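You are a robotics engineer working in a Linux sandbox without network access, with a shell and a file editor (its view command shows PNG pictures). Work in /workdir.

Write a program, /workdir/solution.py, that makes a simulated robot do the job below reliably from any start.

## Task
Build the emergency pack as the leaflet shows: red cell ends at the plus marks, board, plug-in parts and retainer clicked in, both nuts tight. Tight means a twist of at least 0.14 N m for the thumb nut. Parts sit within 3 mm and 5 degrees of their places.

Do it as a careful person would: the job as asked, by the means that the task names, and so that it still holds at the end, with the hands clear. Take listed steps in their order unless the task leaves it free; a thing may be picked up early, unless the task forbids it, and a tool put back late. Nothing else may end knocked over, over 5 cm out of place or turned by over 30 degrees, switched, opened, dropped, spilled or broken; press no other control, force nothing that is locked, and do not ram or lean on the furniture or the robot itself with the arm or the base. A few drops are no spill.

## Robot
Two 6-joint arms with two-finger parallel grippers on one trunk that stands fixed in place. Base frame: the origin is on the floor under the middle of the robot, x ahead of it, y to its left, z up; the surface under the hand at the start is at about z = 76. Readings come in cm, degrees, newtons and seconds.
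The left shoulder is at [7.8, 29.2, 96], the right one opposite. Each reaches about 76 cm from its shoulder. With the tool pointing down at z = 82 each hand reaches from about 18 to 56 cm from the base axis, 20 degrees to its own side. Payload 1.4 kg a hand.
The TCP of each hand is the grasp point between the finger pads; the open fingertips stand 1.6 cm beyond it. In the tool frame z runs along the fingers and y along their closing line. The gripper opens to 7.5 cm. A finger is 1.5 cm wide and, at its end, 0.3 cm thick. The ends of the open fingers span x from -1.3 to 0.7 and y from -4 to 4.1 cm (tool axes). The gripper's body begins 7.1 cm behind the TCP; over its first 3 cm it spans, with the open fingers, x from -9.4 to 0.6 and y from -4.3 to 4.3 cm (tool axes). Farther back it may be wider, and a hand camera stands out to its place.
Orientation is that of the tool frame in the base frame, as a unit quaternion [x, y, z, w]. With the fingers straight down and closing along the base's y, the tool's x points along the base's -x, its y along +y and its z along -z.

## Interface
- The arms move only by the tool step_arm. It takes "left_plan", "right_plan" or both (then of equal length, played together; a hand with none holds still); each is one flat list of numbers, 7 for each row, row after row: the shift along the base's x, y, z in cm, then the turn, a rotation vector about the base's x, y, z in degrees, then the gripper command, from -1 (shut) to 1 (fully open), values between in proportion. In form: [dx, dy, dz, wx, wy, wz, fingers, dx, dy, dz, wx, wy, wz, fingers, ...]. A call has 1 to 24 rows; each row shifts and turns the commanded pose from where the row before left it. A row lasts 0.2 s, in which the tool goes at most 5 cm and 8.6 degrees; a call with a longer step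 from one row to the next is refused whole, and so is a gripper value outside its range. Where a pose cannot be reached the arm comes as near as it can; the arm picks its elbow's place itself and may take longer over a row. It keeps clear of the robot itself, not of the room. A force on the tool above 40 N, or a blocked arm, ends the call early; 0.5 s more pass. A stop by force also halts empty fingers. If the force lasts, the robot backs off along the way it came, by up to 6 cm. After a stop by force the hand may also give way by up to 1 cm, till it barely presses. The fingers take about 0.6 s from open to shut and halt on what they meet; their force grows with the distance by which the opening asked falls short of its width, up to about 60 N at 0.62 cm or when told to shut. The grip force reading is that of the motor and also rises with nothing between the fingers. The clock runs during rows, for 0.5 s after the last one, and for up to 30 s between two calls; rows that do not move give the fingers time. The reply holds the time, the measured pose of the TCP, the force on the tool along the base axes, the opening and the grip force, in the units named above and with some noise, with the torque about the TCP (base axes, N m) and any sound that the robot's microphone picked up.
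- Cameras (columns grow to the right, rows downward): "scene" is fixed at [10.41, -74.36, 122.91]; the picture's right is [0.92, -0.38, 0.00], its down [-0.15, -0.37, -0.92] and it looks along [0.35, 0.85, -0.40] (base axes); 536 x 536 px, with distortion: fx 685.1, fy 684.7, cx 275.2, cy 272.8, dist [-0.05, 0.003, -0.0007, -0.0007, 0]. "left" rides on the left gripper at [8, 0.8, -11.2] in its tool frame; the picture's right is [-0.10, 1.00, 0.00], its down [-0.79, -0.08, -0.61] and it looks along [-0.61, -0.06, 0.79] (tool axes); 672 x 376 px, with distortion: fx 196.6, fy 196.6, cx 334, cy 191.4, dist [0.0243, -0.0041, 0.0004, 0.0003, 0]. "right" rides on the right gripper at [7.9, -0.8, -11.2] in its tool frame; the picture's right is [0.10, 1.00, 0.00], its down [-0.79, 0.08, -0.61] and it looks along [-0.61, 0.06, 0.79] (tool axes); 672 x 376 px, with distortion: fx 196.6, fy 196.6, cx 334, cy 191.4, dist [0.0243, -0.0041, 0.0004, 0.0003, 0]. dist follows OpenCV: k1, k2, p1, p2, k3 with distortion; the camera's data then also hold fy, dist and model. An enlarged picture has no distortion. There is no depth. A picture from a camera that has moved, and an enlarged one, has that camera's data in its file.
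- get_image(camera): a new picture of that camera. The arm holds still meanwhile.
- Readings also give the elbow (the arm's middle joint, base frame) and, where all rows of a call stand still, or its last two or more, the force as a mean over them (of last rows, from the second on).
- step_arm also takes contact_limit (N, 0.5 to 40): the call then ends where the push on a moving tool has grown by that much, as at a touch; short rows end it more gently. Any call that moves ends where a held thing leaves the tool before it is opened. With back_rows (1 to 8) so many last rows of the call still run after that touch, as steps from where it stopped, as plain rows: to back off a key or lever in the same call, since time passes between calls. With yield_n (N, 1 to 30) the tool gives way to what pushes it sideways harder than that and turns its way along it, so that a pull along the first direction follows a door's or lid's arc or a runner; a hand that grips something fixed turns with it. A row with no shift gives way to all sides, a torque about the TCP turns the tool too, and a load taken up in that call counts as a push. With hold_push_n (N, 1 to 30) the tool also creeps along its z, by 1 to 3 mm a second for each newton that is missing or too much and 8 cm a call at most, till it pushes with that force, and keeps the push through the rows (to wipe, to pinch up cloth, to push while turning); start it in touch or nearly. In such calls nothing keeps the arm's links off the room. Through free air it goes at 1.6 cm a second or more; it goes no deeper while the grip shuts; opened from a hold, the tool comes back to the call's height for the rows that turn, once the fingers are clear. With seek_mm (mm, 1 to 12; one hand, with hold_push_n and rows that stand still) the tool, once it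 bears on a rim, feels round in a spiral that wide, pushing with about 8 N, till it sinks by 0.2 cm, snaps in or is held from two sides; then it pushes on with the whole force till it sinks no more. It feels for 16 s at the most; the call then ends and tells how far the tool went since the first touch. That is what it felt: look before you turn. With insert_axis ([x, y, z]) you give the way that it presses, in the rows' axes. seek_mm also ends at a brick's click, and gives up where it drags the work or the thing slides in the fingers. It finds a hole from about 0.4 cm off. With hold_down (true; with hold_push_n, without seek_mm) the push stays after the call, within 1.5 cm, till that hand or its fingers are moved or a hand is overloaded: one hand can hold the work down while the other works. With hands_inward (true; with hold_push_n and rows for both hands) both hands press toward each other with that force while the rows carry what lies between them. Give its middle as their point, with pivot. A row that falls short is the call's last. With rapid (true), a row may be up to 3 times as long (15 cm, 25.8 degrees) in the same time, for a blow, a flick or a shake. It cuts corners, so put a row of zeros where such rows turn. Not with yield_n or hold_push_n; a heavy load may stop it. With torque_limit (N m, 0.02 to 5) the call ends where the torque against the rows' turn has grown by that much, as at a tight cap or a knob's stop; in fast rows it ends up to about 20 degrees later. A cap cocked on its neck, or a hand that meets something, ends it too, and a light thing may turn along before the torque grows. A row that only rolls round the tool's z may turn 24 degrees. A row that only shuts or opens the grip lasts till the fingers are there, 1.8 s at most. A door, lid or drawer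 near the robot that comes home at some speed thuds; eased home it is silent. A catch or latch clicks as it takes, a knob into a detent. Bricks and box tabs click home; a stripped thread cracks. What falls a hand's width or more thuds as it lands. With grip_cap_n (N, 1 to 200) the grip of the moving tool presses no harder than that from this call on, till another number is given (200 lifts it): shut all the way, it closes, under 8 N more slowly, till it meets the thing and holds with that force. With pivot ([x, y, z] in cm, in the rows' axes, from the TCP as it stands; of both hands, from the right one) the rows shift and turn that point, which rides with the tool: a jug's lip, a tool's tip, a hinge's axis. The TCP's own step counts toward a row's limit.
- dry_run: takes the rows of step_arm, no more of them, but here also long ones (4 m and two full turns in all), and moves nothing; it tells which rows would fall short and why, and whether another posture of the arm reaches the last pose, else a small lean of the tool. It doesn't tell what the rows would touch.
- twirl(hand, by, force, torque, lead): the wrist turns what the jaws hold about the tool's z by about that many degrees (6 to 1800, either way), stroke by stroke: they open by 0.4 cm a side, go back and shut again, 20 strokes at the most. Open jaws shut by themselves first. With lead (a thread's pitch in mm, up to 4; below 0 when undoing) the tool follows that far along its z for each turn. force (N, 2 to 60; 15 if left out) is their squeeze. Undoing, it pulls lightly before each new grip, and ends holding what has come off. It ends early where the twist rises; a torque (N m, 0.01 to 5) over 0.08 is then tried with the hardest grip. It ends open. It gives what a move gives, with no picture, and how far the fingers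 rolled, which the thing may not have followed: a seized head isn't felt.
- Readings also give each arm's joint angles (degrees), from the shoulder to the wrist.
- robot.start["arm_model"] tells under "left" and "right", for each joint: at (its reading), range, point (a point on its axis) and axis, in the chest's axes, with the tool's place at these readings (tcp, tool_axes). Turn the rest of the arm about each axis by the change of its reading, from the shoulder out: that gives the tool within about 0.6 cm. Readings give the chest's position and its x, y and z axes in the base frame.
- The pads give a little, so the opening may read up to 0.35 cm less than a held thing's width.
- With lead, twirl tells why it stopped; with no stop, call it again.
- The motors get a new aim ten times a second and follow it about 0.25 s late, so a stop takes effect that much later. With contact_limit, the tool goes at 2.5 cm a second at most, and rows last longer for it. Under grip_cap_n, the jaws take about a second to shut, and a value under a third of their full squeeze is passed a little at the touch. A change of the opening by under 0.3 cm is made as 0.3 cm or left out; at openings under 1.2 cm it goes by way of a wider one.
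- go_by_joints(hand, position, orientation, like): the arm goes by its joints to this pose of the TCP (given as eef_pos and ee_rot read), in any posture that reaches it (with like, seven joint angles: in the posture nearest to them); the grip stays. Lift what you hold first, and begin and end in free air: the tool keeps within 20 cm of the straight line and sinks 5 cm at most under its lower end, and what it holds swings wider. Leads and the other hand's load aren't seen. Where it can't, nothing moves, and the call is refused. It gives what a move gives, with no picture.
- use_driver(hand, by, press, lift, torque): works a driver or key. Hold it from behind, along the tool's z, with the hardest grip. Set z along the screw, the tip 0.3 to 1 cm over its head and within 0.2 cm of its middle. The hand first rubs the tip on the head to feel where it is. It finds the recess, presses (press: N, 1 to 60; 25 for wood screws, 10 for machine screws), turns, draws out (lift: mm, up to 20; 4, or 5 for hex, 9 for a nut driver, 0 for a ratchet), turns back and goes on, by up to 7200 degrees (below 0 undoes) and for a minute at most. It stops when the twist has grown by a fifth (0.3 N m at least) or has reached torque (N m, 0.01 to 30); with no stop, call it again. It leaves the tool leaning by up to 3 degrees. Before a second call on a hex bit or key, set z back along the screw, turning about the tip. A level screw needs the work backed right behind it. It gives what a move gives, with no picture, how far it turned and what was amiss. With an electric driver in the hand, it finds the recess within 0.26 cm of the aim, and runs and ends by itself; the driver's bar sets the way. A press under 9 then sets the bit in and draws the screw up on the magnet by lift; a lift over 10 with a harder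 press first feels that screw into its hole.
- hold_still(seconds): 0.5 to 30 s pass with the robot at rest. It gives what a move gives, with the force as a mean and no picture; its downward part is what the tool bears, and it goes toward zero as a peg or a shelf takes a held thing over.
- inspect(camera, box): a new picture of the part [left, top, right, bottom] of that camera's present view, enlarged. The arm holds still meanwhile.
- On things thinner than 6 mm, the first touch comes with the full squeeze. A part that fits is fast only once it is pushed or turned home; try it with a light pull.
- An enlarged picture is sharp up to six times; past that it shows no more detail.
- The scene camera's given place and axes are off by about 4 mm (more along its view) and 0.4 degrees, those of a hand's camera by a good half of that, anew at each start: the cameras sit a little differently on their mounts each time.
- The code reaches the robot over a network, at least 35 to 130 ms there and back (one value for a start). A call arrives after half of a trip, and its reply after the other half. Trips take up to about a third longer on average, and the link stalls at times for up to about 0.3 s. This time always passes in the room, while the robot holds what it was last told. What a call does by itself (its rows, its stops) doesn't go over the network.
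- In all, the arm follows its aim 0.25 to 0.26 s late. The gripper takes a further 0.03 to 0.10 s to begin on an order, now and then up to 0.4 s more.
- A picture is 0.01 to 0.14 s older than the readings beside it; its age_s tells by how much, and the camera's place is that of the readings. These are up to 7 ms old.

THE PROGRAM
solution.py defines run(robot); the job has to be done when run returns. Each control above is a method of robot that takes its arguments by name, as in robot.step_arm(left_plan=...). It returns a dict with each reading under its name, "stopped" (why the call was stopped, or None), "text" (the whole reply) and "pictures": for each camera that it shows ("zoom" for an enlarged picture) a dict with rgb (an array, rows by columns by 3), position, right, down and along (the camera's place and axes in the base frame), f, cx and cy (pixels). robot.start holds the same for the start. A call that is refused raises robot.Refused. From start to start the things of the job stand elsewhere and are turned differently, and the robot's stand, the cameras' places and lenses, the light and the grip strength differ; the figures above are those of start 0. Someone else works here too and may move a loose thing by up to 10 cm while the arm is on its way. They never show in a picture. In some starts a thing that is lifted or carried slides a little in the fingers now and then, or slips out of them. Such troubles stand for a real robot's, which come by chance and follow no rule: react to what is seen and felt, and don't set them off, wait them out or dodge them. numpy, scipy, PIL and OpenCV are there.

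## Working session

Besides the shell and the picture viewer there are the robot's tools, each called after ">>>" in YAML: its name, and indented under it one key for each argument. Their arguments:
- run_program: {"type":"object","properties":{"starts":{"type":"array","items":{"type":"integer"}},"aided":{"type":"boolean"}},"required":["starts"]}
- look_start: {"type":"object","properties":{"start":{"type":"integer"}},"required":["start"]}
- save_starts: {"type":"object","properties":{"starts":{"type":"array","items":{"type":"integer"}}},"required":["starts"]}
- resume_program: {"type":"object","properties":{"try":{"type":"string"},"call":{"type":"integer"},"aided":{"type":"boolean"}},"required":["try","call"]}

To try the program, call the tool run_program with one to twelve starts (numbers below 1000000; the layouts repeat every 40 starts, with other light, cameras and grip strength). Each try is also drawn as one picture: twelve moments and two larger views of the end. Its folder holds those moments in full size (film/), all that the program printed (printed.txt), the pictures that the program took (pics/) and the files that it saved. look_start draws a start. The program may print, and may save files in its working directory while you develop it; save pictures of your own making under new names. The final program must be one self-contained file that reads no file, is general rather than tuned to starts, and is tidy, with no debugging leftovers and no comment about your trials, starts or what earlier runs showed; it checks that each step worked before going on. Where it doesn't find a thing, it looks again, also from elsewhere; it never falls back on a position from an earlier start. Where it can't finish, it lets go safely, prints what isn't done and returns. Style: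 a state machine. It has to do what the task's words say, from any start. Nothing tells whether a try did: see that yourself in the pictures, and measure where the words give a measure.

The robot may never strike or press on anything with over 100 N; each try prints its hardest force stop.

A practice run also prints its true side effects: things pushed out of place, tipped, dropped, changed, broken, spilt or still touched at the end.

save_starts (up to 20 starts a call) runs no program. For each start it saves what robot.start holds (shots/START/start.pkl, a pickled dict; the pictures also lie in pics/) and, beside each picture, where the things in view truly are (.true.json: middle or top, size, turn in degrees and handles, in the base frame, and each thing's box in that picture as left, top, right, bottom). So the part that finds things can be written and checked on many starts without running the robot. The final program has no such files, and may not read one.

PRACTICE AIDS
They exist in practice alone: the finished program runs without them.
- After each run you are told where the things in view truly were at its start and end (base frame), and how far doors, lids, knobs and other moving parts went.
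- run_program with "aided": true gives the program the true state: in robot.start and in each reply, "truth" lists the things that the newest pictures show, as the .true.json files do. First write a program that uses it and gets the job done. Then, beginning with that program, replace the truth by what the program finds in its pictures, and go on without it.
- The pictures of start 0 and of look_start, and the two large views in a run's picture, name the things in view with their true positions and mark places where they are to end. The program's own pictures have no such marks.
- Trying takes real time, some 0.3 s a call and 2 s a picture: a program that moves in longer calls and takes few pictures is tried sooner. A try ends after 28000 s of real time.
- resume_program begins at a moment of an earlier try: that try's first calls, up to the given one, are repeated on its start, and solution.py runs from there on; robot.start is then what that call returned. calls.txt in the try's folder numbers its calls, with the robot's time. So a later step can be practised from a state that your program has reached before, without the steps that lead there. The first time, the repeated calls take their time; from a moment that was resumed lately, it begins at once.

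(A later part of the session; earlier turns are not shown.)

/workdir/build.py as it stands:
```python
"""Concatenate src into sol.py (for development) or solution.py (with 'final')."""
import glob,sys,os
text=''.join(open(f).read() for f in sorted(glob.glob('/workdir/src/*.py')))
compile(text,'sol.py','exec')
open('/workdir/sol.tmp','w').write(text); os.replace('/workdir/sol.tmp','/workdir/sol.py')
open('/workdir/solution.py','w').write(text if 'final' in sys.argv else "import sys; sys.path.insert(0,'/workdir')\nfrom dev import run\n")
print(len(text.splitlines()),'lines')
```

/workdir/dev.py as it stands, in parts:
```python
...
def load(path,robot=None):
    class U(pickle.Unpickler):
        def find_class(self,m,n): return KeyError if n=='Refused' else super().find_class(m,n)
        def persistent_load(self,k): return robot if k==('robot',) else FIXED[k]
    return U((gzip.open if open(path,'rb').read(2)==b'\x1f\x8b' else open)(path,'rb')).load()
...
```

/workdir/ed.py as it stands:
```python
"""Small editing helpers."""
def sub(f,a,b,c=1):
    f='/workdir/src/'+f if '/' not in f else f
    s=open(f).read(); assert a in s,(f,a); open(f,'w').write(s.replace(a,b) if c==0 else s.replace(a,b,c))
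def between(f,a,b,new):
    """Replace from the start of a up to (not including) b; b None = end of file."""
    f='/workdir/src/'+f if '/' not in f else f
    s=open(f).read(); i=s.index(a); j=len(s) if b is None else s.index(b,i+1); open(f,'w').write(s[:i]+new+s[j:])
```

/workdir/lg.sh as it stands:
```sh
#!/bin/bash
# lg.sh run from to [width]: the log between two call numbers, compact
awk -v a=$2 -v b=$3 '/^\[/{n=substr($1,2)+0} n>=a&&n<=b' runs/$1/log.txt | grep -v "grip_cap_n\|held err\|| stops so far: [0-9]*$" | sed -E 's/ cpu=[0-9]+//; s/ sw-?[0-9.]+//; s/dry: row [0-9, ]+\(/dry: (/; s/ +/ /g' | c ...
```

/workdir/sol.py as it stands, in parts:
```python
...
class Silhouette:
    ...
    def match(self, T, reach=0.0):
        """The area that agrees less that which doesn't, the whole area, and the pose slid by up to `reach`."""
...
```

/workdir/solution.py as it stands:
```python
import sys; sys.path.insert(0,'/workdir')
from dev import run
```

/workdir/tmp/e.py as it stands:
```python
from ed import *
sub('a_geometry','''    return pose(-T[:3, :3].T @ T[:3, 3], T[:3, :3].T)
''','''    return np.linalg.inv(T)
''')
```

```bash
cd /workdir && sed -i "s/'a_geometry'/'a_geometry.py'/" tmp/e.py && PYTHONPATH=. python3 tmp/e.py; python3 build.py; ./lg.sh 033_start18 690 800 200; ./lg.sh 033_start91 1100 1150 220
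```

```text
2958 lines
[704] t=822 CARRY fuse
 hover left [39.05 8.82 79.45] lean/y (0, 0) q [ 38. 42. 90. 48. 90. -52.]
[707] t=826 INSERT fuse
 81 held_fuse s0.91 n114 moved [ 0.01 0. -0.01] [0. 0.2 0.1]
 82 board s0.89 n474 moved [-0.03 -0.05 0.01] [-0. 0.1 -0.1]
 83 held_fuse s0.94 n120 moved [ 0. -0. -0.01] [-0.1 -0.2 -0.1]
 84 board s0.89 n387 moved [ 0.01 -0.01 -0.04] [0. 0.1 0. ]
 #729 step_arm {} F [-1.0, -0.8, 15.7] g 53.0 M 0.0 o 2.58 z 79.3 | | heard: snap
 push 0.81:0 0.73:-0 0.60:0 0.50:0 0.29:-1 0.16:1 0.14:4 0.10:4 0.05:7 0.02:9 -0.00:12 -0.04:14 -0.16:15*
 entered 0.02
[734] t=848 CHECK fuse
 85 board s0.83 n564 moved [ 0.06 0.12 -0.01] [0. 0.1 0.1]
 86 seat_fuse s0.95 n147 moved [0. 0.01 0.03] [-0.2 0.2 -0.7]
 truth in case fuse [-1.4 0. 1.9] want [-1.4 -0. 1.9] yaw -1.0 tilt 0 case [38.9, 7.0, 78.5] -90.0
[736] t=850 CHOOSE fuse
[736] t=850 PICK mains
 pick left mains [38.85 -2.98 77.8 ] width 2.30 lean/y (0, 0) q [ 49. 61. 55. 64. 90. -41.]
 87 mains s0.48 n138 moved [ 0.21 0.4 -0.18] [ 0.3 -1.2 0.6]
 TROUBLE the mains is not where it was
[740] t=855 RECOVER mains
[743] t=859 CHOOSE mains
[743] t=859 LOCATE mains
 examine [38.85 -2.98 77.8 ] ['mains']
 view 88 main 0.64 s0.64 a0.53 d0 | main 0.49 s0.53 a0.11 d7 | main 0.44 s0.45 a0.42 d90 | main 0.42 s0.47 a-0.04 d95
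 view 89 main 0.48 s0.37 a-0.12 d0 | main 0.42 s0.42 a-0.13 d7
 found mains [38.91 -2.93 77.8 ] up [-0. 0. 1.] yaw x/y 90 180 err [-10.19 -53.43 0.9 ] (true yaw 59.0 tilt 102)
[754] t=875 LOCATE mains
[754] t=875 CHOOSE mains
[754] t=875 PICK mains
 pick right mains [38.91 -2.93 77.8 ] width 2.30 lean/y (0, 180) q [ 44. 50. 76. 54. 90. -46.]
 90 mains s0.65 n135 moved [ 0.04 -0.38 -0.11] [ 0.7 -0.4 -0.1]
 descend 1.08:2 0.58:2 0.04:3
 TROUBLE the fingers did not close on the mains
[766] t=889 RECOVER mains
[769] t=892 CHOOSE mains
[769] t=892 LOCATE mains
 examine [38.95 -3.32 77.69] ['mains']
 view 91 main 0.59 s0.74 a-1.00 d0 | main 0.55 s0.61 a-0.10 d178 | main 0.47 s0.53 a-0.13 d179 | main 0.41 s0.50 a-0.38 d90
 view 92 main 0.53 s0.54 a-0.25 d0 | main 0.48 s0.49 a-0.29 d177 | main 0.48 s0.57 a-0.29 d179 | main 0.42 s0.51 a-0.40 d91
 view 93 main 0.49 s0.55 a-0.02 d0 | main 0.48 s0.54 a-0.03 d1 | main 0.46 s0.48 a-1.00 d176 | main 0.43 s0.41 a-0.21 d143
 examine [39.88 -2.88 76.6 ] ['mains']
 view 94 main 0.61 s0.65 a0.09 d0 | main 0.48 s0.59 a-0.63 d90 | main 0.48 s0.63 a-0.97 d170 | main 0.47 s0.53 a-0.10 d103
 view 95 main 0.50 s0.45 a0.00 d0 | main 0.44 s0.51 a-0.17 d80 | main 0.43 s0.49 a-0.64 d90 | main 0.39 s0.38 a-0.13 d102
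 found mains [38.74 -2.6 77.8 ] up [0.22 0.01 0.98] yaw x/y 90 180 err [-10.36 -53.1 0.9 ] (true yaw 59.0 tilt 102)
[1120] t=1293 CHECK retainer
 138 case s0.72 n706 moved [-0.05 -0.06 0. ] [-0.1 0.2 -0. ]
 139 seat_retainer s0.77 n378 moved [ 0.02 0. -0.06] [-1.1 1.3 -0.2]
 truth in case retainer [-7.47 -0.05 1.8 ] want [-7.5 -0. 1.65] yaw 180.0 tilt 0 case [37.0, 6.6, 78.5] -78.0
[1122] t=1294 CHOOSE retainer
[1122] t=1294 PICK cover
 pick left cover [20.6 9.83 77.3 ] width 5.80 lean/y (20, -4) q [ 44. 3. 152. 11. 75. -48.]
 #1124 step_arm {} F [-1.6, 0.3, 0.1] g 0.1 M -0.01 o 7.49 z 83.17 | stopped in row 16 (left hand): the arm was blocked (arm near the robot's body); the commanded pose is now the measured one | stopped in row 16 (left ha
 TROUBLE the left arm was stopped in row 16 (left hand): the arm was blocked (arm near the robot's body); the commanded pose is now the measured one
[1124] t=1300 RECOVER cover
[1127] t=1304 CHOOSE cover
[1127] t=1304 PICK cover
 pick left cover [20.6 9.83 77.3 ] width 5.80 lean/y (20, 176) q [ 7. 6. 162. 11. 70. 94.]
 -> False opening 7.49
 pick left cover [20.6 9.83 77.3 ] width 5.80 lean/y (0, -4) q [ 48. 9. 145. 26. 90. -45.]
 dry: (row 3: the arm would meet the robot's body; short by 0.4 cm and 1.0 degrees; no clear posture reaches the last pose from here; it does with 
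 dry: (row 4: the arm would meet the robot's body; short by 0.4 cm and 1.0 degrees; no clear posture reaches the last pose from here; it does with 
 dry: (row 6: the arm would meet the robot's body; short by 1.3 cm and 0.0 degrees; no clear posture reaches the last pose from here; it does with the
 -> False opening 7.49
 pick left cover [20.6 9.83 77.3 ] width 5.80 lean/y (20, -4) q [ 35. -1. 156. 14. 73. -58.]
 dry: (row 3: the arm would meet the robot's body; short by 1.3 cm and 0.0 degrees; no clear posture reaches the last pose from here; it does with the
 dry: (row 5: the arm would meet the robot's body; short by 1.4 cm and 0.0 degrees; no clear posture reaches the last pose from here; it does with the
 -> False opening 7.49
 pick left cover [20.6 9.83 77.3 ] width 5.80 lean/y (10, -4) q [ 42. 2. 151. 21. 82. -51.]
 dry: (row 3: the arm would meet the robot's body; short by 0.8 cm and 0.0 degrees; no clear posture reaches the last pose from here; it does with the
 dry: (row 4: the arm would meet the robot's body; short by 1.0 cm and 0.0 degrees; no clear posture reaches the last pose from here; it does with the
 dry: (row 5: the arm would meet the robot's body; short by 1.0 cm and 0.0 degrees; no clear posture reaches the last pose from here; it does with the
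 -> False opening 7.49
 pick left cover [20.6 9.83 77.3 ] width 5.80 lean/y (20, 176) q [ 21. 6. 162. 6. 71. 108.]
 -> False opening 7.49
 TROUBLE no arm gets to the cover
[1136] t=1304 RECOVER cover
[1138] t=1309 CHOOSE cover
[1138] t=1309 PICK cover
 pick left cover [20.6 9.83 77.3 ] width 5.80 lean/y (5, 176) q [ 22. 0. 159. 20. 85. 108.]
 -> False opening 7.49
 pick left cover [20.6 9.83 77.3 ] width 5.80 lean/y (30, 176) q [ 13. 13. 164. -2. 60. 101.]
 -> False opening 7.49
 pick left cover [20.6 9.83 77.3 ] width 5.80 lean/y (30, 176) q [ -1. 14. 161. 7. 60. 84.]
 -> False opening 7.49
 pick right cover [20.6 9.83 77.3 ] width 5.80 lean/y (10, 176) q [ 70. 45. 88. 38. 87. -16.]
 #1143 step_arm {} F [0.5, 1.2, 0.5] g 0.1 M -0.01 o 7.49 z 84.92 | stopped in row 21 (right hand): the arm was blocked (arm near the robot's body); the commanded pose is now the measured one | stopped in row 21 (right h
 TROUBLE the right arm was stopped in row 21 (right hand): the arm was blocked (arm near the robot's body); the commanded pose is now the measured one
[1143] t=1321 RECOVER cover
[1146] t=1325 CHOOSE cover
[1146] t=1325 PICK cover
 pick left cover [20.6 9.83 77.3 ] width 5.80 lean/y (45, -4) q [ 11. 2. 163. 7. 46. -79.]
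 dry: (row 13: the arm would meet the robot's body; short by 0.3 cm and 1.0 degrees; no clear posture reaches the last pose from here; it does wi
 dry: (row 16: the arm would meet the robot's body; short by 1.8 cm and 0.0 degrees; no clear posture reaches the last pose from here; it does with t
 dry: (row 15: the arm would meet the robot's body; short by 0.4 cm and 0.0 degrees; no clear posture reaches the last pose from here; it does wi
 -> False opening 7.49
 pick right cover [20.6 9.83 77.3 ] width 5.80 lean/y (0, 176) q [ 71. 54. 71. 55. 90. -15.]
 dry: (row 21: the arm would meet the robot's body; short by 1.3 cm and 1.0 degrees; no clear posture reaches the last pose from here)
 dry: (row 22: the arm would meet the robot's body; short by 0.9 cm and 1.0 degrees; no clear posture reaches the last pose from here)
 -> False opening 7.49
 pick left cover [20.6 9.83 77.3 ] width 5.80 lean/y (40, 176) q [ -8. 25. 159. 6. 51. 74.]
 dry: (row 13: the arm would meet the robot's body; short by 1.2 cm and 5.0 degrees; no clear posture reaches the last pose from here; it does wi
 dry: (row 18: the arm would meet the robot's body; short by 1.0 cm and 6.0 degrees; no clear posture reaches the last pose from here; it does wi
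 dry: (row 14: the arm would meet the robot's body; short by 0.7 cm and 3.0 degrees; no clear posture reaches the last pose from here; it doe
 -> False opening 7.49
 pick left cover [20.6 9.83 77.3 ] width 5.80 lean/y (5, 176) q [ 31. 1. 154. 27. 94. 117.]
 dry: (row 11: the arm would meet the robot's body; short by 0.4 cm and 1.0 degrees; no clear posture reaches the last pose from here; it does wi
 dry: (row 13: the arm would meet the robot's body; short by 0.9 cm and 0.0 degrees; no clear posture reaches the last pose from here; it does wi
 dry: (row 15: the arm would meet the robot's body; short by 2.3 cm and 0.0 degrees; no clear posture reaches the last pose from here; it does with t
 -> False opening 7.49
 pick left cover [20.6 9.83 77.3 ] width 5.80 lean/y (40, 176) q [ 4. 21. 163. -5. 50. 91.]
 dry: (row 14: the arm would meet the robot's body; short by 1.2 cm and 5.0 degrees; no clear posture reaches the last pose from here; it does wi
 dry: (row 21: the arm would meet the robot's body; short by 0.8 cm and 7.0 degrees; no clear posture reaches the last pose from here; it does wi
 dry: (row 15: the arm would meet the robot's body; short by 0.9 cm and 3.0 degrees; no clear posture reaches the last pose from here; it doe
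 -> False opening 7.49
 TROUBLE no arm gets to the cover
```

```bash
cd /workdir && ls shots | tr '\n' ' '; python3 - <<'EOF'
import json,glob,math
# where do things lie in the saved layouts: nearest to the body and farthest from the arms
for s in range(40):
    fs=glob.glob(f'shots/{s}/**/*.true.json',recursive=True)
    if not fs: continue
    things={}
    for f in fs:
        for t in json.load(open(f)) if isinstance(json.load(open(f)),list) else json.load(open(f))['things']:
            c=t.get('centre') or t.get('middle'); things[(t['name'],tuple(c))]=t
    far=[(min(math.hypot(c[0]-6,c[1]-y) for y in(30,-30)),n) for (n,c) in things if n!='leaflet']
    near=[(c[0],n) for (n,c) in things]
    print(s,'far',[(round(a),n) for a,n in sorted(far)[-2:]],'near',[(round(a),n) for a,n in sorted(near)[:2]])
EOF
```

```text
0 1 10 11 12 13 14 15 16 17 18 19 2 3 4 5 6 7 8 9 0 far [(50, 'control board'), (52, 'test button')] near [(22, 'thumb nut'), (23, 'pack cover')]
1 far [(52, 'control board'), (53, 'current selector')] near [(22, 'pack cover'), (26, 'lamp terminal')]
2 far [(65, 'current selector'), (67, 'test button')] near [(37, 'thumb nut'), (37, 'thumb nut')]
3 far [(49, 'test button'), (49, 'mains terminal')] near [(22, 'thumb nut'), (22, 'battery cell')]
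4 far [(58, 'current selector'), (60, 'test button')] near [(28, 'thumb nut'), (30, 'pack cover')]
5 far [(64, 'mains terminal'), (65, 'control board')] near [(32, 'lamp terminal'), (35, 'thumb nut')]
6 far [(53, 'mains terminal'), (53, 'lamp terminal')] near [(28, 'thumb nut'), (29, 'thumb nut')]
7 far [(60, 'test button'), (60, 'pack case')] near [(37, 'thumb nut'), (40, 'current selector')]
8 far [(62, 'current selector'), (67, 'test button')] near [(32, 'thumb nut'), (32, 'thumb nut')]
9 far [(62, 'control board'), (69, 'test button')] near [(36, 'thumb nut'), (39, 'thumb nut')]
10 far [(61, 'lamp terminal'), (63, 'fuse carrier')] near [(31, 'thumb nut'), (36, 'thumb nut')]
11 far [(52, 'battery cell'), (54, 'lamp terminal')] near [(21, 'pack cover'), (23, 'mains terminal')]
12 far [(50, 'control board'), (51, 'lamp terminal')] near [(29, 'thumb nut'), (29, 'thumb nut')]
13 far [(61, 'lamp terminal'), (63, 'current selector')] near [(36, 'fuse carrier'), (40, 'thumb nut')]
14 far [(54, 'control board'), (71, 'fuse carrier')] near [(34, 'pack cover'), (34, 'thumb nut')]
15 far [(51, 'control board'), (53, 'cell retainer')] near [(28, 'thumb nut'), (29, 'lamp terminal')]
16 far [(40, 'test button'), (45, 'current selector')] near [(19, 'fuse carrier'), (23, 'pack cover')]
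17 far [(50, 'control board'), (52, 'lamp terminal')] near [(22, 'thumb nut'), (22, 'pack cover')]
18 far [(63, 'test button'), (65, 'control board')] near [(38, 'battery cell'), (38, 'pack cover')]
19 far [(59, 'lamp terminal'), (66, 'control board')] near [(40, 'thumb nut'), (40, 'pack cover')]
```

```bash
cd /workdir && ls shots/11 shots/11/pics runs/033_start18 runs/033_start18/dbg | head -50; grep -n "mains" runs/033_start18/log.txt | head -20 | cut -c1-220
```

```text
runs/033_start18:
calls.txt
dbg
film
film.png
log.txt
pics
printed.txt
solution.py
st

runs/033_start18/dbg:
001_board.jpg
001_board.pkl
002_board.jpg
002_board.pkl
003_block.jpg
003_block.pkl
004_block.jpg
004_block.pkl
005_rest.jpg
005_rest.pkl
006_rest.jpg
006_rest.pkl
007_cell.jpg
007_cell.pkl
008_cell.jpg
008_cell.pkl
009_cell.jpg
009_cell.pkl
010_cell.jpg
010_cell.pkl
011_cell.jpg
011_cell.pkl
012_cell.jpg
012_cell.pkl
013_nut.jpg
013_nut.pkl
014_nut.jpg
014_nut.pkl
015_nut.jpg
015_nut.pkl
016_nut.jpg
016_nut.pkl
017_selector.jpg
017_selector.pkl
018_selector.jpg
018_selector.pkl
019_button.jpg
019_button.pkl
50:  examine [48.38 51.12 77.3 ] ['mains']
53:  found mains [48.75 51.   76.99] up [ 0.96 -0.18 -0.2 ] yaw x/y 60 10 err [-0.35  0.5   0.09] (true yaw 59.0 tilt 102)
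210:  examine [48.75 51.   76.99] ['mains']
219:  examine [48.75 51.   76.99] ['mains']
220:  examine [ 29.38 -39.12  76.6 ] ['mains']
222:  examine [ 29.38 -30.62  76.6 ] ['mains']
224:  examine [ 29.12 -26.88  76.6 ] ['mains']
226:  examine [ 29.38 -35.12  76.6 ] ['mains']
228:  examine [ 29.38 -43.12  77.3 ] ['mains']
230:  examine [ 29.12 -32.88  77.3 ] ['mains']
232:  examine [ 29.62 -45.38  76.6 ] ['mains']
235:  examine [48.75 51.   76.99] ['mains']
236:  examine [ 28.88 -22.38  76.6 ] ['mains']
239:  examine [ 29.12 -24.62  76.6 ] ['mains']
241:  examine [37.38 -3.12 76.6 ] ['mains']
245:  found mains [38.85 -2.98 77.8 ] up [ 0.08 -0.    1.  ] yaw x/y 90 180 err [-10.25 -53.48   0.9 ] (true yaw 59.0 tilt 102)
282:[736] t=850 cpu=172 PICK mains
283:  pick left mains [38.85 -2.98 77.8 ] width 2.30 lean/y (0, 0) q [ 49.  61.  55.  64.  90. -41.]
284:    87 mains s0.48 n138 sw-0.011 moved [ 0.21  0.4  -0.18] [ 0.3 -1.2  0.6]
285:  TROUBLE the mains is not where it was
```

```bash
cd /workdir && sed -n 50,56p runs/033_start18/log.txt | cut -c1-200; sed -n 186,246p runs/033_start18/log.txt | grep -v "grip_cap\|held err" | cut -c1-200; ls shots/11* shots/14* -R | head -30
```

```text
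  examine [48.38 51.12 77.3 ] ['mains']
    view 21 main 0.52 s0.49 a0.76 d0 | main 0.50 s0.48 a0.75 d2 | main 0.39 s0.38 a0.55 d97 | main 0.37 s0.39 a0.27 d176
    view 22 main 0.51 s0.47 a0.82 d0 | main 0.49 s0.45 a0.82 d3 | main 0.40 s0.38 a0.88 d98 | main 0.34 s0.32 a0.55 d176
  found mains [48.75 51.   76.99] up [ 0.96 -0.18 -0.2 ] yaw x/y 60 10 err [-0.35  0.5   0.09] (true yaw 59.0 tilt 102)
  examine [61.88 33.38 77.3 ] ['fuse']
    view 23 fuse 0.89 s0.87 a0.71 d0 | fuse 0.89 s0.87 a0.71 d0 | fuse 0.71 s0.70 a0.60 d86 | fuse 0.48 s0.47 a0.58 d89
    view 24 fuse 0.87 s0.83 a0.74 d0 | fuse 0.87 s0.82 a0.74 d0 | fuse 0.58 s0.45 a0.52 d86
[511] t=610 cpu=117 SET_DOWN fuse
    59 held_fuse s0.82 n152 sw-0.026 moved [-0.01 -0.01  0.01] [ 0.1 -1.1  0.2]
   descend 1.08:1 0.76:1 0.62:3 0.54:8 0.66:1
[522] t=619 cpu=117 CHOOSE fuse
[522] t=619 cpu=118 PICK fuse
  pick left fuse [48.21 23.93 76.5 ] width 2.70 lean/y (50, 90) q [ 11.  29. 139. -37.  98.   7.]
    60 fuse s0.84 n158 sw-0.007 moved [ 0.08  0.02 -0.06] [ 0.1  0.4 -0. ]
   descend 0.84:2 0.31:1 0.02:-1
    61 held_fuse s0.89 n103 sw0.005 moved [-0.03 -0.   -0.  ] [-0.   0.6 -0.2]
   -> True opening 2.62
[536] t=633 cpu=119 CARRY fuse
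  hover left [37.46 46.92 78.5 ] lean/y (39, -150) q [-50.  49.  99.  47.  53.  65.]
[540] t=643 cpu=119 SET_DOWN fuse
    62 held_fuse s0.82 n114 sw-0.008 moved [ 0.31  0.05 -0.02] [0.1 4.4 0.2]
   descend 1.13:0 1.06:2 0.99:2 0.92:4 1.08:-1
  TROUBLE something lies under the fuse
[548] t=649 cpu=120 RECOVER fuse
[551] t=652 cpu=120 CHOOSE fuse
[551] t=652 cpu=120 LOCATE fuse
  examine [48.75 51.   76.99] ['mains']
  examine [39.01 33.56 77.39] ['retainer']
    view 63 reta 0.66 s0.64 a0.63 d0 | reta 0.62 s0.60 a0.66 d6 | reta 0.46 s0.45 a0.55 d8 | reta 0.42 s0.39 a0.79 d158
    view 64 reta 0.53 s0.37 a0.83 d0 | reta 0.49 s0.34 a0.78 d5
  found retainer [39.09 33.72 77.35] up [0.15 0.99 0.01] yaw x/y -1 176 err [-0.21  0.62 -0.05] (true yaw -1.0 tilt 88)
[559] t=666 cpu=126 LOCATE fuse
   dry: row 22 (row 22: joint 4 at its end (1 is at the shoulder); short by 1.0 cm and 2.0 degrees; no clear posture reaches the last pose from here; it does 
   dry: row 18 (row 18: joint 4 at its end (1 is at the shoulder); short by 2.0 cm and 5.0 degrees; no clear posture reaches the last pose from here; it does 
   dry: row 24 (row 24: joint 4 at its end (1 is at the shoulder); short by 0.9 cm and 1.0 degrees; no clear posture reaches the last pose from here; it does 
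  examine [48.75 51.   76.99] ['mains']
  examine [ 29.38 -39.12  76.6 ] ['mains']
    view 65 main 0.37 s0.44 a-0.21 d0 | main 0.28 s0.40 a-0.68 d120 | main 0.24 s0.31 a-0.16 d173 | main 0.24 s0.33 a-0.46 d23
  examine [ 29.38 -30.62  76.6 ] ['mains']
    view 66 main 0.36 s0.48 a-0.71 d0 | main 0.33 s0.42 a-0.37 d90 | main 0.31 s0.38 a-0.24 d115 | main 0.30 s0.39 a-0.46 d90
  examine [ 29.12 -26.88  76.6 ] ['mains']
    view 67 main 0.43 s0.49 a-0.18 d0 | main 0.40 s0.50 a-0.49 d83 | main 0.32 s0.39 a-0.26 d103 | main 0.30 s0.38 a-0.24 d158
  examine [ 29.38 -35.12  76.6 ] ['mains']
    view 68 main 0.31 s0.40 a-0.35 d0 | main 0.26 s0.38 a-0.71 d90 | main 0.26 s0.36 a-0.45 d174 | main 0.24 s0.31 a-0.28 d97
  examine [ 29.38 -43.12  77.3 ] ['mains']
    view 69 main 0.32 s0.39 a-0.20 d0 | main 0.32 s0.41 a-0.37 d94 | main 0.28 s0.37 a-0.40 d171 | main 0.25 s0.35 a-0.43 d14
  examine [ 29.12 -32.88  77.3 ] ['mains']
    view 70 main 0.32 s0.42 a-0.42 d0 | main 0.27 s0.34 a-0.17 d87 | main 0.26 s0.39 a-0.80 d82 | main 0.26 s0.34 a-0.27 d175
  examine [ 29.62 -45.38  76.6 ] ['mains']
    view 71 main 0.32 s0.42 a-0.48 d0 | main 0.31 s0.41 a-0.45 d94 | main 0.27 s0.37 a-0.49 d179 | main 0.23 s0.34 a-0.63 d88
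[614] t=718 cpu=144 LOCATE fuse
  examine [48.75 51.   76.99] ['mains']
  examine [ 28.88 -22.38  76.6 ] ['mains']
    view 72 main 0.48 s0.56 a-0.32 d0 | main 0.35 s0.43 a-0.29 d83 | main 0.25 s0.38 a-0.78 d90 | main 0.23 s0.30 a-0.26 d91
    view 73 main 0.39 s0.37 a-0.11 d0 | main 0.27 s0.25 a-0.13 d87
  examine [ 29.12 -24.62  76.6 ] ['mains']
    view 74 main 0.31 s0.45 a-0.94 d0 | main 0.30 s0.45 a-0.94 d176 | main 0.25 s0.39 a-0.94 d4 | main 0.23 s0.37 a-0.92 d92
  examine [37.38 -3.12 76.6 ] ['mains']
    view 75 main 0.51 s0.60 a-0.33 d0 | main 0.42 s0.51 a-0.36 d12 | main 0.38 s0.51 a-0.79 d167 | main 0.34 s0.43 a-0.34 d172
    view 76 main 0.49 s0.52 a-0.05 d0 | main 0.43 s0.51 a-0.32 d11 | main 0.34 s0.40 a-0.19 d172 | main 0.31 s0.38 a-0.47 d90
    view 77 main 0.54 s0.48 a-0.93 d0 | main 0.50 s0.47 a-0.78 d12 | main 0.46 s0.30 a-0.70 d26 | main 0.44 s0.33 a-0.87 d9
  found mains [38.85 -2.98 77.8 ] up [ 0.08 -0.    1.  ] yaw x/y 90 180 err [-10.25 -53.48   0.9 ] (true yaw 59.0 tilt 102)
[668] t=774 cpu=163 LOCATE fuse
shots/11:
pics
start.pkl

shots/11/pics:
000_left.json
000_left.png
000_left.true.json
000_right.json
000_right.png
000_right.true.json
000_scene.json
000_scene.png
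000_scene.true.json

shots/14:
pics
start.pkl

shots/14/pics:
000_left.json
000_left.png
000_left.true.json
000_right.json
000_right.png
000_right.true.json
000_scene.json
000_scene.png
000_scene.true.json
```

```bash
cd /workdir && cat src/i_colours.py
```

```text
# ----------------------------------------------------------------- colours

def table_colour(views):
    """The usual colour of the table in one camera's pictures."""
    points = grid(np.arange(34, 60.0), np.arange(-36, 36.0), [TABLE_Z])
    found = []
    for view in views:
        seen = apply(inv(view.camera), points)
        shown = (seen[:, 2] > 1) & view.within(view.pixels(seen)) & ~view.screened(seen)
        found.append(view.colours(view.pixels(seen))[shown])
    return np.median(np.vstack(found), 0)


def ramp(values, low, high):
    return np.clip((values - low) / (high - low), 0, 1)


# Hue, its tolerance, and the least saturation.
HUES = {"green": (95, 22, 0.3), "red": (-25, 7, 0.6), "brown": (-10, 4.5, 0.4), "orange": (1, 6, 0.6),
        "gold": (18, 7, 0.5), "blue": (186, 20, 0.4)}


def likeness(view, colour, scale):
    """How well each pixel fits a colour, from 0 to 1; `scale` is in pixels to the centimetre."""
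    light, warmth, green = view.tints()
    saturation = np.hypot(warmth, 1.15 * green)
    if colour in HUES:
        hue, tolerance, least = HUES[colour]
        off = np.abs(wrap(np.degrees(np.arctan2(1.15 * green, warmth)) - hue))
        return ramp(saturation, 0.4 * least, least) * ramp(off, 1.7 * tolerance, tolerance)
    if colour == "white":
        white = ramp(light + 2 * warmth, 0.2, 0.45) * ramp(saturation, 0.5, 0.35) * ramp(warmth, 0.02, 0.08)
        return np.maximum(white, ramp(view.smooth.min(2), 205, 225))
    tone = light + 2 * warmth if colour == "grey" else light
    small = cv2.resize(tone, None, fx=2 / scale, fy=2 / scale, interpolation=cv2.INTER_AREA)
    around = cv2.medianBlur(np.clip(128 + 100 * small, 0, 255).astype(np.uint8), 13 if colour == "grey" else 25)
    tone = tone - (cv2.resize(around, tone.shape[::-1]).astype(np.float32) - 128) / 100
    return (ramp(tone, 0.08, 0.25) if colour == "grey" else ramp(tone, -0.25, -0.55)) * ramp(saturation, 0.35, 0.2)


def top_view(views, z, floor=None):
    """The plane at height z as if seen from far above: each spot has the median of its colours in the views.

    `floor` gives, for some points, the heights of what takes the table's place there.
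    """
    picture = {"rgb": np.zeros((340, 540, 3), np.uint8), "f": 8000.0, "cx": 270.0, "cy": 170.0}
    camera = pose([52, 0, z + 2000], np.column_stack([-Y, -X, -Z]))
    points = View(picture, camera).on_plane(grid(range(340), range(540))[:, ::-1], z).astype(np.float32)
    if floor is not None:
        points[:, 2] += floor(points) - TABLE_Z
    layers = np.full((len(views), 340, 540, 3), 255, np.uint8)
    counts = np.zeros((340, 540), int)
    grey = np.full(3, 110.0)
    for layer, view in zip(layers, views):
        seen = apply(inv(view.camera).astype(np.float32), points).reshape(340, 540, 3)
        pixels = view.pixels(seen).astype(np.float32)
        shown = (cv2.remap(view.clear(), pixels, None, cv2.INTER_NEAREST) > 0) & (seen[..., 2] > 1)
        shown &= view.camera[2, 3] - z > 0.4 * np.linalg.norm(seen, axis=2)
        colours = (cv2.remap(view.rgb, pixels, None, cv2.INTER_LINEAR)[shown] + 8.0) * (grey + 8) / (view.table + 8) - 8
        layer[shown] = np.clip(colours, 0, 254)
        counts += shown
    layers.sort(axis=0, kind="stable")
    middle = sum(np.take_along_axis(layers, k[None, :, :, None], 0)[0] / 2
                 for k in (np.maximum(counts - 1, 0) // 2, np.minimum(counts // 2, len(views) - 1)))
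    picture["rgb"] = np.where(counts[..., None] > 0, middle, grey).astype(np.uint8)
    top = View(picture, camera)
    top.table = grey
    return top


def best_matches(top, values, boxes, headings):
    """Scores and poses at which weighted boxes (x0, x1, y0, y1, weight) gather the most of a top view's values."""
    values = cv2.resize(np.float32(values), None, fx=0.5, fy=0.5, interpolation=cv2.INTER_AREA)
    half = math.ceil(2 * max(np.hypot(max(np.abs(box[:2])), max(np.abs(box[2:4]))) for box in boxes))
    scores = []
    for angle in headings:
        kernel = np.zeros((2 * half + 1,) * 2, np.float32)
        for *sides, weight in boxes:
            mask = np.zeros_like(kernel)
            fill(mask, half - 2 * (rectangle(*sides, 0) @ rz(angle).T)[:, 1::-1], 1)
            kernel += weight * mask / mask.sum()
        scores.append(cv2.filter2D(values, -1, kernel, borderType=cv2.BORDER_CONSTANT))
    best, angles = np.max(scores, 0), np.array(headings)[np.argmax(scores, 0)]
    while True:
        _, score, _, pixel = cv2.minMaxLoc(best)
        yield score, pose([*top.on_plane(2 * np.array(pixel) + 0.5, TABLE_Z)[:2], TABLE_Z], rz(angles[pixel[::-1]]))
        cv2.circle(best, pixel, 6, -1, -1)


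def find_leaflet(top):
    """The middle of the leaflet's foot, with x pointing away from the reader; None if it doesn't show."""
    boxes = [(0, 2.5, -21, 21, 0.5), (0, 9, -20, 20, 0.5), (-2.5, 0, -21, 21, -0.6),
             (0, 2, 21, 25, -0.2), (0, 2, -25, -21, -0.2)]
    score, T = next(best_matches(top, likeness(top, "white", 4), boxes, np.arange(-60, 61, 1.5)))
    return T if score > 0.45 else None


def white_outlines(view):
    light, warmth, green = view.tints()
    glaring = view.smooth.min(2) > 218
    for white in ((light > 0.1) & (warmth > 0.05) & (light + warmth > 0.3), light + warmth > 0.42):
        white = cv2.morphologyEx(np.uint8(white | glaring | (green > 0.1)), cv2.MORPH_CLOSE, np.ones((3, 3), np.uint8))
        yield from cv2.findContours(white, cv2.RETR_EXTERNAL, cv2.CHAIN_APPROX_SIMPLE)[0]


def white_bars(view):
    """The case and the cover, as far as a picture shows them whole: names and rough poses."""
    _, warmth, green = view.tints()
    for outline in white_outlines(view):
        if cv2.contourArea(outline) < 600 or not view.within(outline[:, 0], 1).all():
            continue
        rim = view.on_plane(outline[:, 0], TABLE_Z + 1.3)[:, :2]
        middle, (length, width), angle = cv2.minAreaRect(rim.astype(np.float32))
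        if length < width:
            length, width, angle = width, length, angle + 90
        if not (23 < length < 36 and 4.5 < width < 12):
            continue
        inside = cv2.fillConvexPoly(np.zeros(green.shape, np.uint8), cv2.convexHull(outline), 1) > 0
        for name, marked, least in (("cover", green > 0.1, 0.04), ("case", (warmth > 0.3) & (green < -0.08), 0.003)):
            if (marked & inside).sum() > least * inside.sum():
                mark = np.median(view.on_plane(np.argwhere(marked & inside)[:, ::-1], TABLE_Z + 1.3), 0)
                ahead = (mark[:2] - middle) @ rz(angle)[:2, 0] > 0
                yield name, pose([*middle, TABLE_Z], rz(angle + 180 * ahead))
                break


def first_edge(top, start, outward, span, reach):
    """How far from a line, going outward, a top view shows the first long straight edge; None if there is none."""
    along = np.cross(Z, outward)
    steps, offsets = np.arange(0, reach, 0.25), np.linspace(*sorted(span @ along), 150)
    strength = np.zeros(len(steps))
    for slope in np.arange(-0.03, 0.031, 0.005):
        depth = start + steps[:, None] + slope * (offsets - offsets.mean())
        points = depth[..., None] * outward + offsets[:, None] * along + TABLE_Z * Z
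        inner, outer = (np.log(top.colours(top.project(points + k * outward)) + 8) for k in (-0.4, 0.4))
        strength = np.maximum(strength, np.percentile(np.abs(inner - outer).max(2), 35, axis=1))
    edges = np.flatnonzero(strength > 0.035)
    return steps[edges[0]] if len(edges) else None


def find_table(top, inside):
    """Two corners of the table's top, as far as its edges show round some points that lie on it."""
    corners = np.array([inside.min(0) - 15 * Y, inside.max(0) + 15 * Y]) * [1, 1, 0]
    for row, outward, limit in ((0, -X, -TRUNK_X), (0, -Y, 66), (1, Y, 66), (1, X, 90)):
        start = corners[row] @ outward
        way = first_edge(top, start + 1, outward, corners, limit - start - 1) if limit > start + 2 else None
        corners[row] += outward * (max(limit - start, 0) if way is None else way)
    return corners


def paints(name):
    """The coloured patches of a kind of thing, the foremost last: a colour, and the corners of a solid or a face."""
    solids = [corners for corners, _ in SHAPES[name].solids]
    if name == "cell":
        return list(zip(("green", "red"), solids))
    if name == "board":
        frames = [(PART_COLOURS[part], rectangle(x - 0.86, x + 0.86, -half_y - 0.72, half_y + 0.72, 0.2))
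                  for part, (x, _, half_y) in PLUGS.items() if part != "lamp"]
        return [("green", solids[0])] + frames + [("gold", solids[2])]
    if name == "cover":
        return [("white", solids[0]), ("green", rectangle(-10.5, 4.45, 0.67, 2.3, 2.6))]
    if name == "case":
        return [("white", corners) for corners in solids[:5]]
    return [(PART_COLOURS[name], corners) for corners in solids if name in PART_COLOURS]


PART_COLOURS = {"selector": "blue", "fuse": "brown", "mains": "orange", "lamp": "grey", "button": "gold",
                "nut": "gold", "retainer": "black"}
PAINTS = {name: paints(name) for name in SHAPES}


class Silhouette:
    """Compares the coloured patches of a kind of thing, at trial poses, with a picture."""

    def __init__(self, view, kind, place):
        self.view, self.kind = view, kind
        scale = view.scale(place)
        self.shrink = min(1.0, 25 / math.sqrt(kind.radius) / scale)
        self.scale = scale * self.shrink
        self.colours = list(dict.fromkeys(colour for colour, _ in PAINTS[kind.name]))
        self.maps = [cv2.resize((2 * likeness(view, colour, scale) - 1) * view.clear(), None, fx=self.shrink,
                                fy=self.shrink, interpolation=cv2.INTER_AREA) for colour in self.colours]

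    def match(self, T, reach=0.0):
        """The area that agrees less that which doesn't, the whole area, and the pose slid by up to `reach`."""
        patches = [(self.view.project(apply(T, corners)) + 0.5) * self.shrink - 0.5
                   for _, corners in PAINTS[self.kind.name]]
        low, high = np.floor(np.vstack(patches).min(0)), np.ceil(np.vstack(patches).max(0))
        size, slide = np.minimum(high - low + 1, 600).astype(int), int(reach * self.scale)
        labels = np.zeros(size[::-1], np.uint8)
        for (colour, _), pixels in zip(PAINTS[self.kind.name], patches):
            fill(labels, pixels - low, 1 + self.colours.index(colour))
        move = np.column_stack([np.eye(2), slide - low])
        total = sum(cv2.matchTemplate(cv2.warpAffine(values, move, tuple(map(int, size + 2 * slide))),
                                      np.float32(labels == k + 1), cv2.TM_CCORR) for k, values in enumerate(self.maps))
        _, best, _, step = cv2.minMaxLoc(total)
        middle = apply(T, self.kind.centre)
        there = self.view.on_plane(self.view.project(middle) + (np.array(step) - slide) / self.shrink, middle[2])
        area = self.scale ** -2
        return best * area, max(np.count_nonzero(labels), 1) * area, shifted(T, there - middle) if slide else T


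class Guess:
    """A pose that a thing may have, and how well the pictures so far bear it out."""

    def __init__(self, kind, T, spread):
        self.kind, self.pose, self.spread = kind, T, spread
        self.silhouettes, self.supports, self.agreed, self.areas = [], [], [], []

    def refine(self, silhouette, reach):
        """Fit it to one more picture."""
        spread = self.spread + spread_about(self.pose, apply(self.pose, self.kind.centre), 0.1, 0.5)
        fit = find_shape(self.kind.shape, self.pose, silhouette.view, spread, reach)
        self.pose, self.spread = fit.pose, np.linalg.inv(fit.information)
        agreed, area, _ = silhouette.match(fit.pose) if silhouette.colours else (1.0, 1.0, None)
        self.silhouettes.append(silhouette)
        self.supports.append(fit.support)
        self.agreed.append(agreed)
        self.areas.append(area)
        return self

    def tipped(self):
        """Guesses that begin tipped from this one, as a thing is when it leans on another."""
        middle, guesses = apply(self.pose, self.kind.centre), []
        for way, angle in grid(range(0, 360, 45), (16, 32) if self.kind.radius < SMALL else (8,)):
            T = pose(middle, rot(angle * rz(way) @ X)) @ pose(-middle) @ self.pose
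            guesses.append(Guess(self.kind, T, spread_about(T, middle, 0.5, 10.0)))
            for silhouette in self.silhouettes:
                guesses[-1].refine(silhouette, 0.5)
        return guesses

    def merit(self, area=0.0):
        """Up to 1; `area` is how much of the thing's colour there is to explain."""
        agreement = sum(self.agreed) / max(sum(self.areas), area)
        return np.mean(self.supports) + 0.1 * (agreement - 0.5) * (self.kind.radius < SMALL)


def first_guesses(view, kind, place, floor, reach=2.0):
    """The poses in which a thing of this kind near `place` would look most like the picture."""
    silhouette = Silhouette(view, kind, place)
    poses = []
    for lie in kind.lies:
        upright = lie[2, 2] ** 2 > 0.5
        span = 1 if upright and kind.name == "nut" else 360 / len(kind.turns) if upright else 360
        poses += [kind.lying(rz(a) @ lie, place, floor) for a in np.arange(0, span, min(12, 40 / kind.radius))]
    rankings = [search_edges(kind.shape, poses, view, reach, 5, len(poses))]
    if silhouette.colours:
        rankings.append(sorted(((score, T) for score, _, T in (silhouette.match(T, reach) for T in poses)),
                               key=lambda item: -item[0]))
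    chosen = []
    for ranked in rankings:
        best = []
        for _, T in ranked:
            if len(best) < 2 + len(kind.lies) and all(kind.turn_between(T, other) > 17 for other in best):
                best.append(T)
        chosen += best
    lean = 1.0 if kind.name in FIXTURES else 12.0
    rise = 0.04 * lean * (1 if floor == TABLE_Z else 2)
    return [Guess(kind, T, spread_about(T, apply(T, kind.centre), [1, 1, rise], [lean, lean, 12]))
            .refine(silhouette, 0.3) for T in chosen]


def ranked_guesses(guesses):
    area = max(sum(guess.agreed) for guess in guesses)
    return sorted(((guess.merit(area), guess) for guess in guesses), key=lambda item: -item[0])


def likely_places(tops, kind, allowed):
    """Where the top views show the colour of this kind of thing, the likeliest place first."""
    if kind.radius > SMALL:
        if kind.name in FIXTURES:
            light, warmth, green = tops[0].tints()
            coloured = np.uint8((np.hypot(warmth, green) > 0.15) | (green > 0.03))
            values = np.where(cv2.dilate(coloured, np.ones((3, 3))), 0.3, np.clip(-35 * green - light, 0, 1))
        else:
            values = likeness(tops[kind.name != "board"], PAINTS[kind.name][0][0], 4)
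            values = cv2.morphologyEx(np.float32(values), cv2.MORPH_CLOSE, np.ones((9, 9)))
        (x, y, _), edge = kind.corners.max(0), 1.5
        inner = x * y / ((x + edge) * (y + edge) - x * y)
        boxes = [(-x, x, -y, y, 1 + inner), (-x - edge, x + edge, -y - edge, y + edge, -1 - inner)]
        matches = best_matches(tops[0], values * (allowed > 0), boxes, range(0, 180, 5))
        return [T[:3, 3] for score, T in itertools.islice(matches, 4) if score > 0.1]
    colour, blur = PAINTS[kind.name][0][0], 1.2 * kind.radius
    maps = [np.float32(likeness(top, colour, 4)) * (allowed > 0) for top in tops]
    maps = np.array([cv2.GaussianBlur(m, (0, 0), blur) - cv2.GaussianBlur(m, (0, 0), 3 * blur) for m in maps])
    values, places = maps.max(0) * (allowed if colour == "grey" else np.float32(allowed > 0)), []
    while len(places) < 7:
        _, best, _, pixel = cv2.minMaxLoc(values)
        if best < 0.04:
            break
        top = tops[maps[:, pixel[1], pixel[0]].argmax()]
        places.append(top.on_plane(pixel, top.camera[2, 3] - 2000))
        cv2.circle(values, pixel, int(4 * kind.radius + 3), 0, -1)
    return places
```

```bash
cd /workdir && python3 - <<'EOF'
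import re,glob
# colour agreement of accepted finds, true and false
rows=[]
for f in sorted(glob.glob('runs/03[0-3]*/log.txt')):
    views=[]
    for l in open(f):
        if l.startswith('  examine'): views=[]
        m=re.match(r'\s+view \d+ (\w+) ([-\d.]+) s([-\d.]+) a([-\d.]+)',l)
        if m: views.append(tuple(map(float,m.groups()[1:])))
        m=re.match(r'  found (\w+).*err \[([^\]]*)\]',l)
        if m and views:
            e=[float(x) for x in m.group(2).split()]; rows.append((sum(v[2] for v in views)/len(views),m.group(1),round((e[0]**2+e[1]**2)**.5,1),views,f[5:16]))
rows.sort()
for r in rows[:32]: print(round(r[0],2),*r[1:])
print(len(rows))
EOF
```

```text
-0.66 selector 110.2 [(0.86, 0.95, -0.41), (0.77, 0.84, -0.91)] 030_start1/
-0.55 case 0.9 [(0.7, 0.7, -0.38), (0.74, 0.79, -0.73)] 033_start91
-0.54 case 0.8 [(0.75, 0.75, -0.54), (0.77, 0.8, -0.54)] 033_start12
-0.54 case 1.0 [(0.76, 0.76, -0.09), (0.73, 0.7, -0.99)] 033_start12
-0.46 selector 110.2 [(0.69, 0.76, -0.24), (0.67, 0.81, -0.91), (0.66, 0.83, -0.91), (0.64, 0.68, 0.22)] 030_start1/
-0.44 mains 54.6 [(0.56, 0.62, -0.11), (0.44, 0.41, -0.43), (0.54, 0.57, -0.23), (0.58, 0.75, -1.0)] 033_start18
-0.44 mains 54.5 [(0.51, 0.6, -0.33), (0.49, 0.52, -0.05), (0.54, 0.48, -0.93)] 033_start18
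-0.43 mains 54.5 [(0.56, 0.63, -0.27), (0.58, 0.67, -0.2), (0.59, 0.75, -0.62), (0.61, 0.78, -0.65)] 033_start18
-0.42 mains 11.8 [(0.69, 0.81, -0.73), (0.63, 0.81, -0.12)] 033_start13
-0.42 case 0.6 [(0.74, 0.74, -0.19), (0.75, 0.77, -0.65)] 033_start17
-0.42 selector 110.6 [(0.74, 0.78, 0.09), (0.69, 0.8, -0.93)] 030_start1/
-0.41 case 0.5 [(0.74, 0.74, -0.5), (0.74, 0.73, -0.32)] 033_start56
-0.35 mains 1.1 [(0.54, 0.63, -0.46), (0.54, 0.68, -0.24)] 033_start13
-0.34 mains 1.4 [(0.62, 0.69, -0.26), (0.43, 0.34, -0.53), (0.6, 0.73, -0.11), (0.61, 0.74, -0.46)] 033_start13
-0.32 case 0.9 [(0.75, 0.75, -0.29), (0.77, 0.78, -0.36)] 033_start15
-0.32 selector 110.3 [(0.73, 0.78, 0.04), (0.66, 0.66, 0.22), (0.69, 0.9, -0.92), (0.67, 0.72, -0.62)] 030_start1/
-0.32 case 0.6 [(0.8, 0.8, 0.22), (0.82, 0.83, -0.85)] 031_start42
-0.31 mains 54.4 [(0.61, 0.65, 0.14), (0.61, 0.7, -0.3), (0.67, 0.72, -0.39), (0.69, 0.9, -0.68)] 033_start18
-0.3 case 0.5 [(0.82, 0.82, -0.05), (0.82, 0.81, -0.54)] 033_start19
-0.27 mains 54.2 [(0.64, 0.69, -0.02), (0.51, 0.45, 0.31), (0.51, 0.68, -0.53), (0.54, 0.67, -0.83)] 033_start18
-0.26 mains 54.5 [(0.63, 0.65, 0.24), (0.56, 0.59, -0.43), (0.7, 0.95, -0.6)] 033_start18
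-0.17 mains 1.2 [(0.47, 0.55, -0.55), (0.45, 0.5, 0.34), (0.55, 0.64, 0.13), (0.53, 0.69, -0.62)] 033_start13
-0.12 mains 54.2 [(0.65, 0.68, 0.2), (0.62, 0.72, -0.56), (0.65, 0.88, -0.01)] 033_start18
-0.1 case 1.4 [(0.73, 0.73, -0.13), (0.75, 0.77, -0.07)] 033_start86
-0.09 lamp 0.3 [(0.68, 0.68, 0.52), (0.65, 0.7, -0.31), (0.64, 0.67, -0.34), (0.64, 0.69, -0.24)] 033_start13
-0.07 board 0.3 [(0.78, 0.78, -0.31), (0.84, 0.89, 0.18)] 030_start9/
-0.06 mains 54.6 [(0.65, 0.71, -0.02), (0.59, 0.59, -0.09)] 033_start18
-0.05 board 0.4 [(0.79, 0.79, -0.29), (0.84, 0.88, 0.18)] 030_start9/
-0.04 board 0.7 [(0.87, 0.87, 0.36), (0.82, 0.77, -0.44)] 033_start17
-0.03 lamp 0.9 [(0.66, 0.67, 0.4), (0.67, 0.73, -0.01), (0.65, 0.66, -0.18), (0.64, 0.68, -0.32)] 032_start50
-0.02 mains 54.4 [(0.8, 0.84, 0.12), (0.7, 0.68, -0.16)] 033_start18
-0.02 mains 54.5 [(0.7, 0.74, 0.04), (0.63, 0.6, 0.12), (0.69, 0.8, -0.21)] 033_start18
545
```

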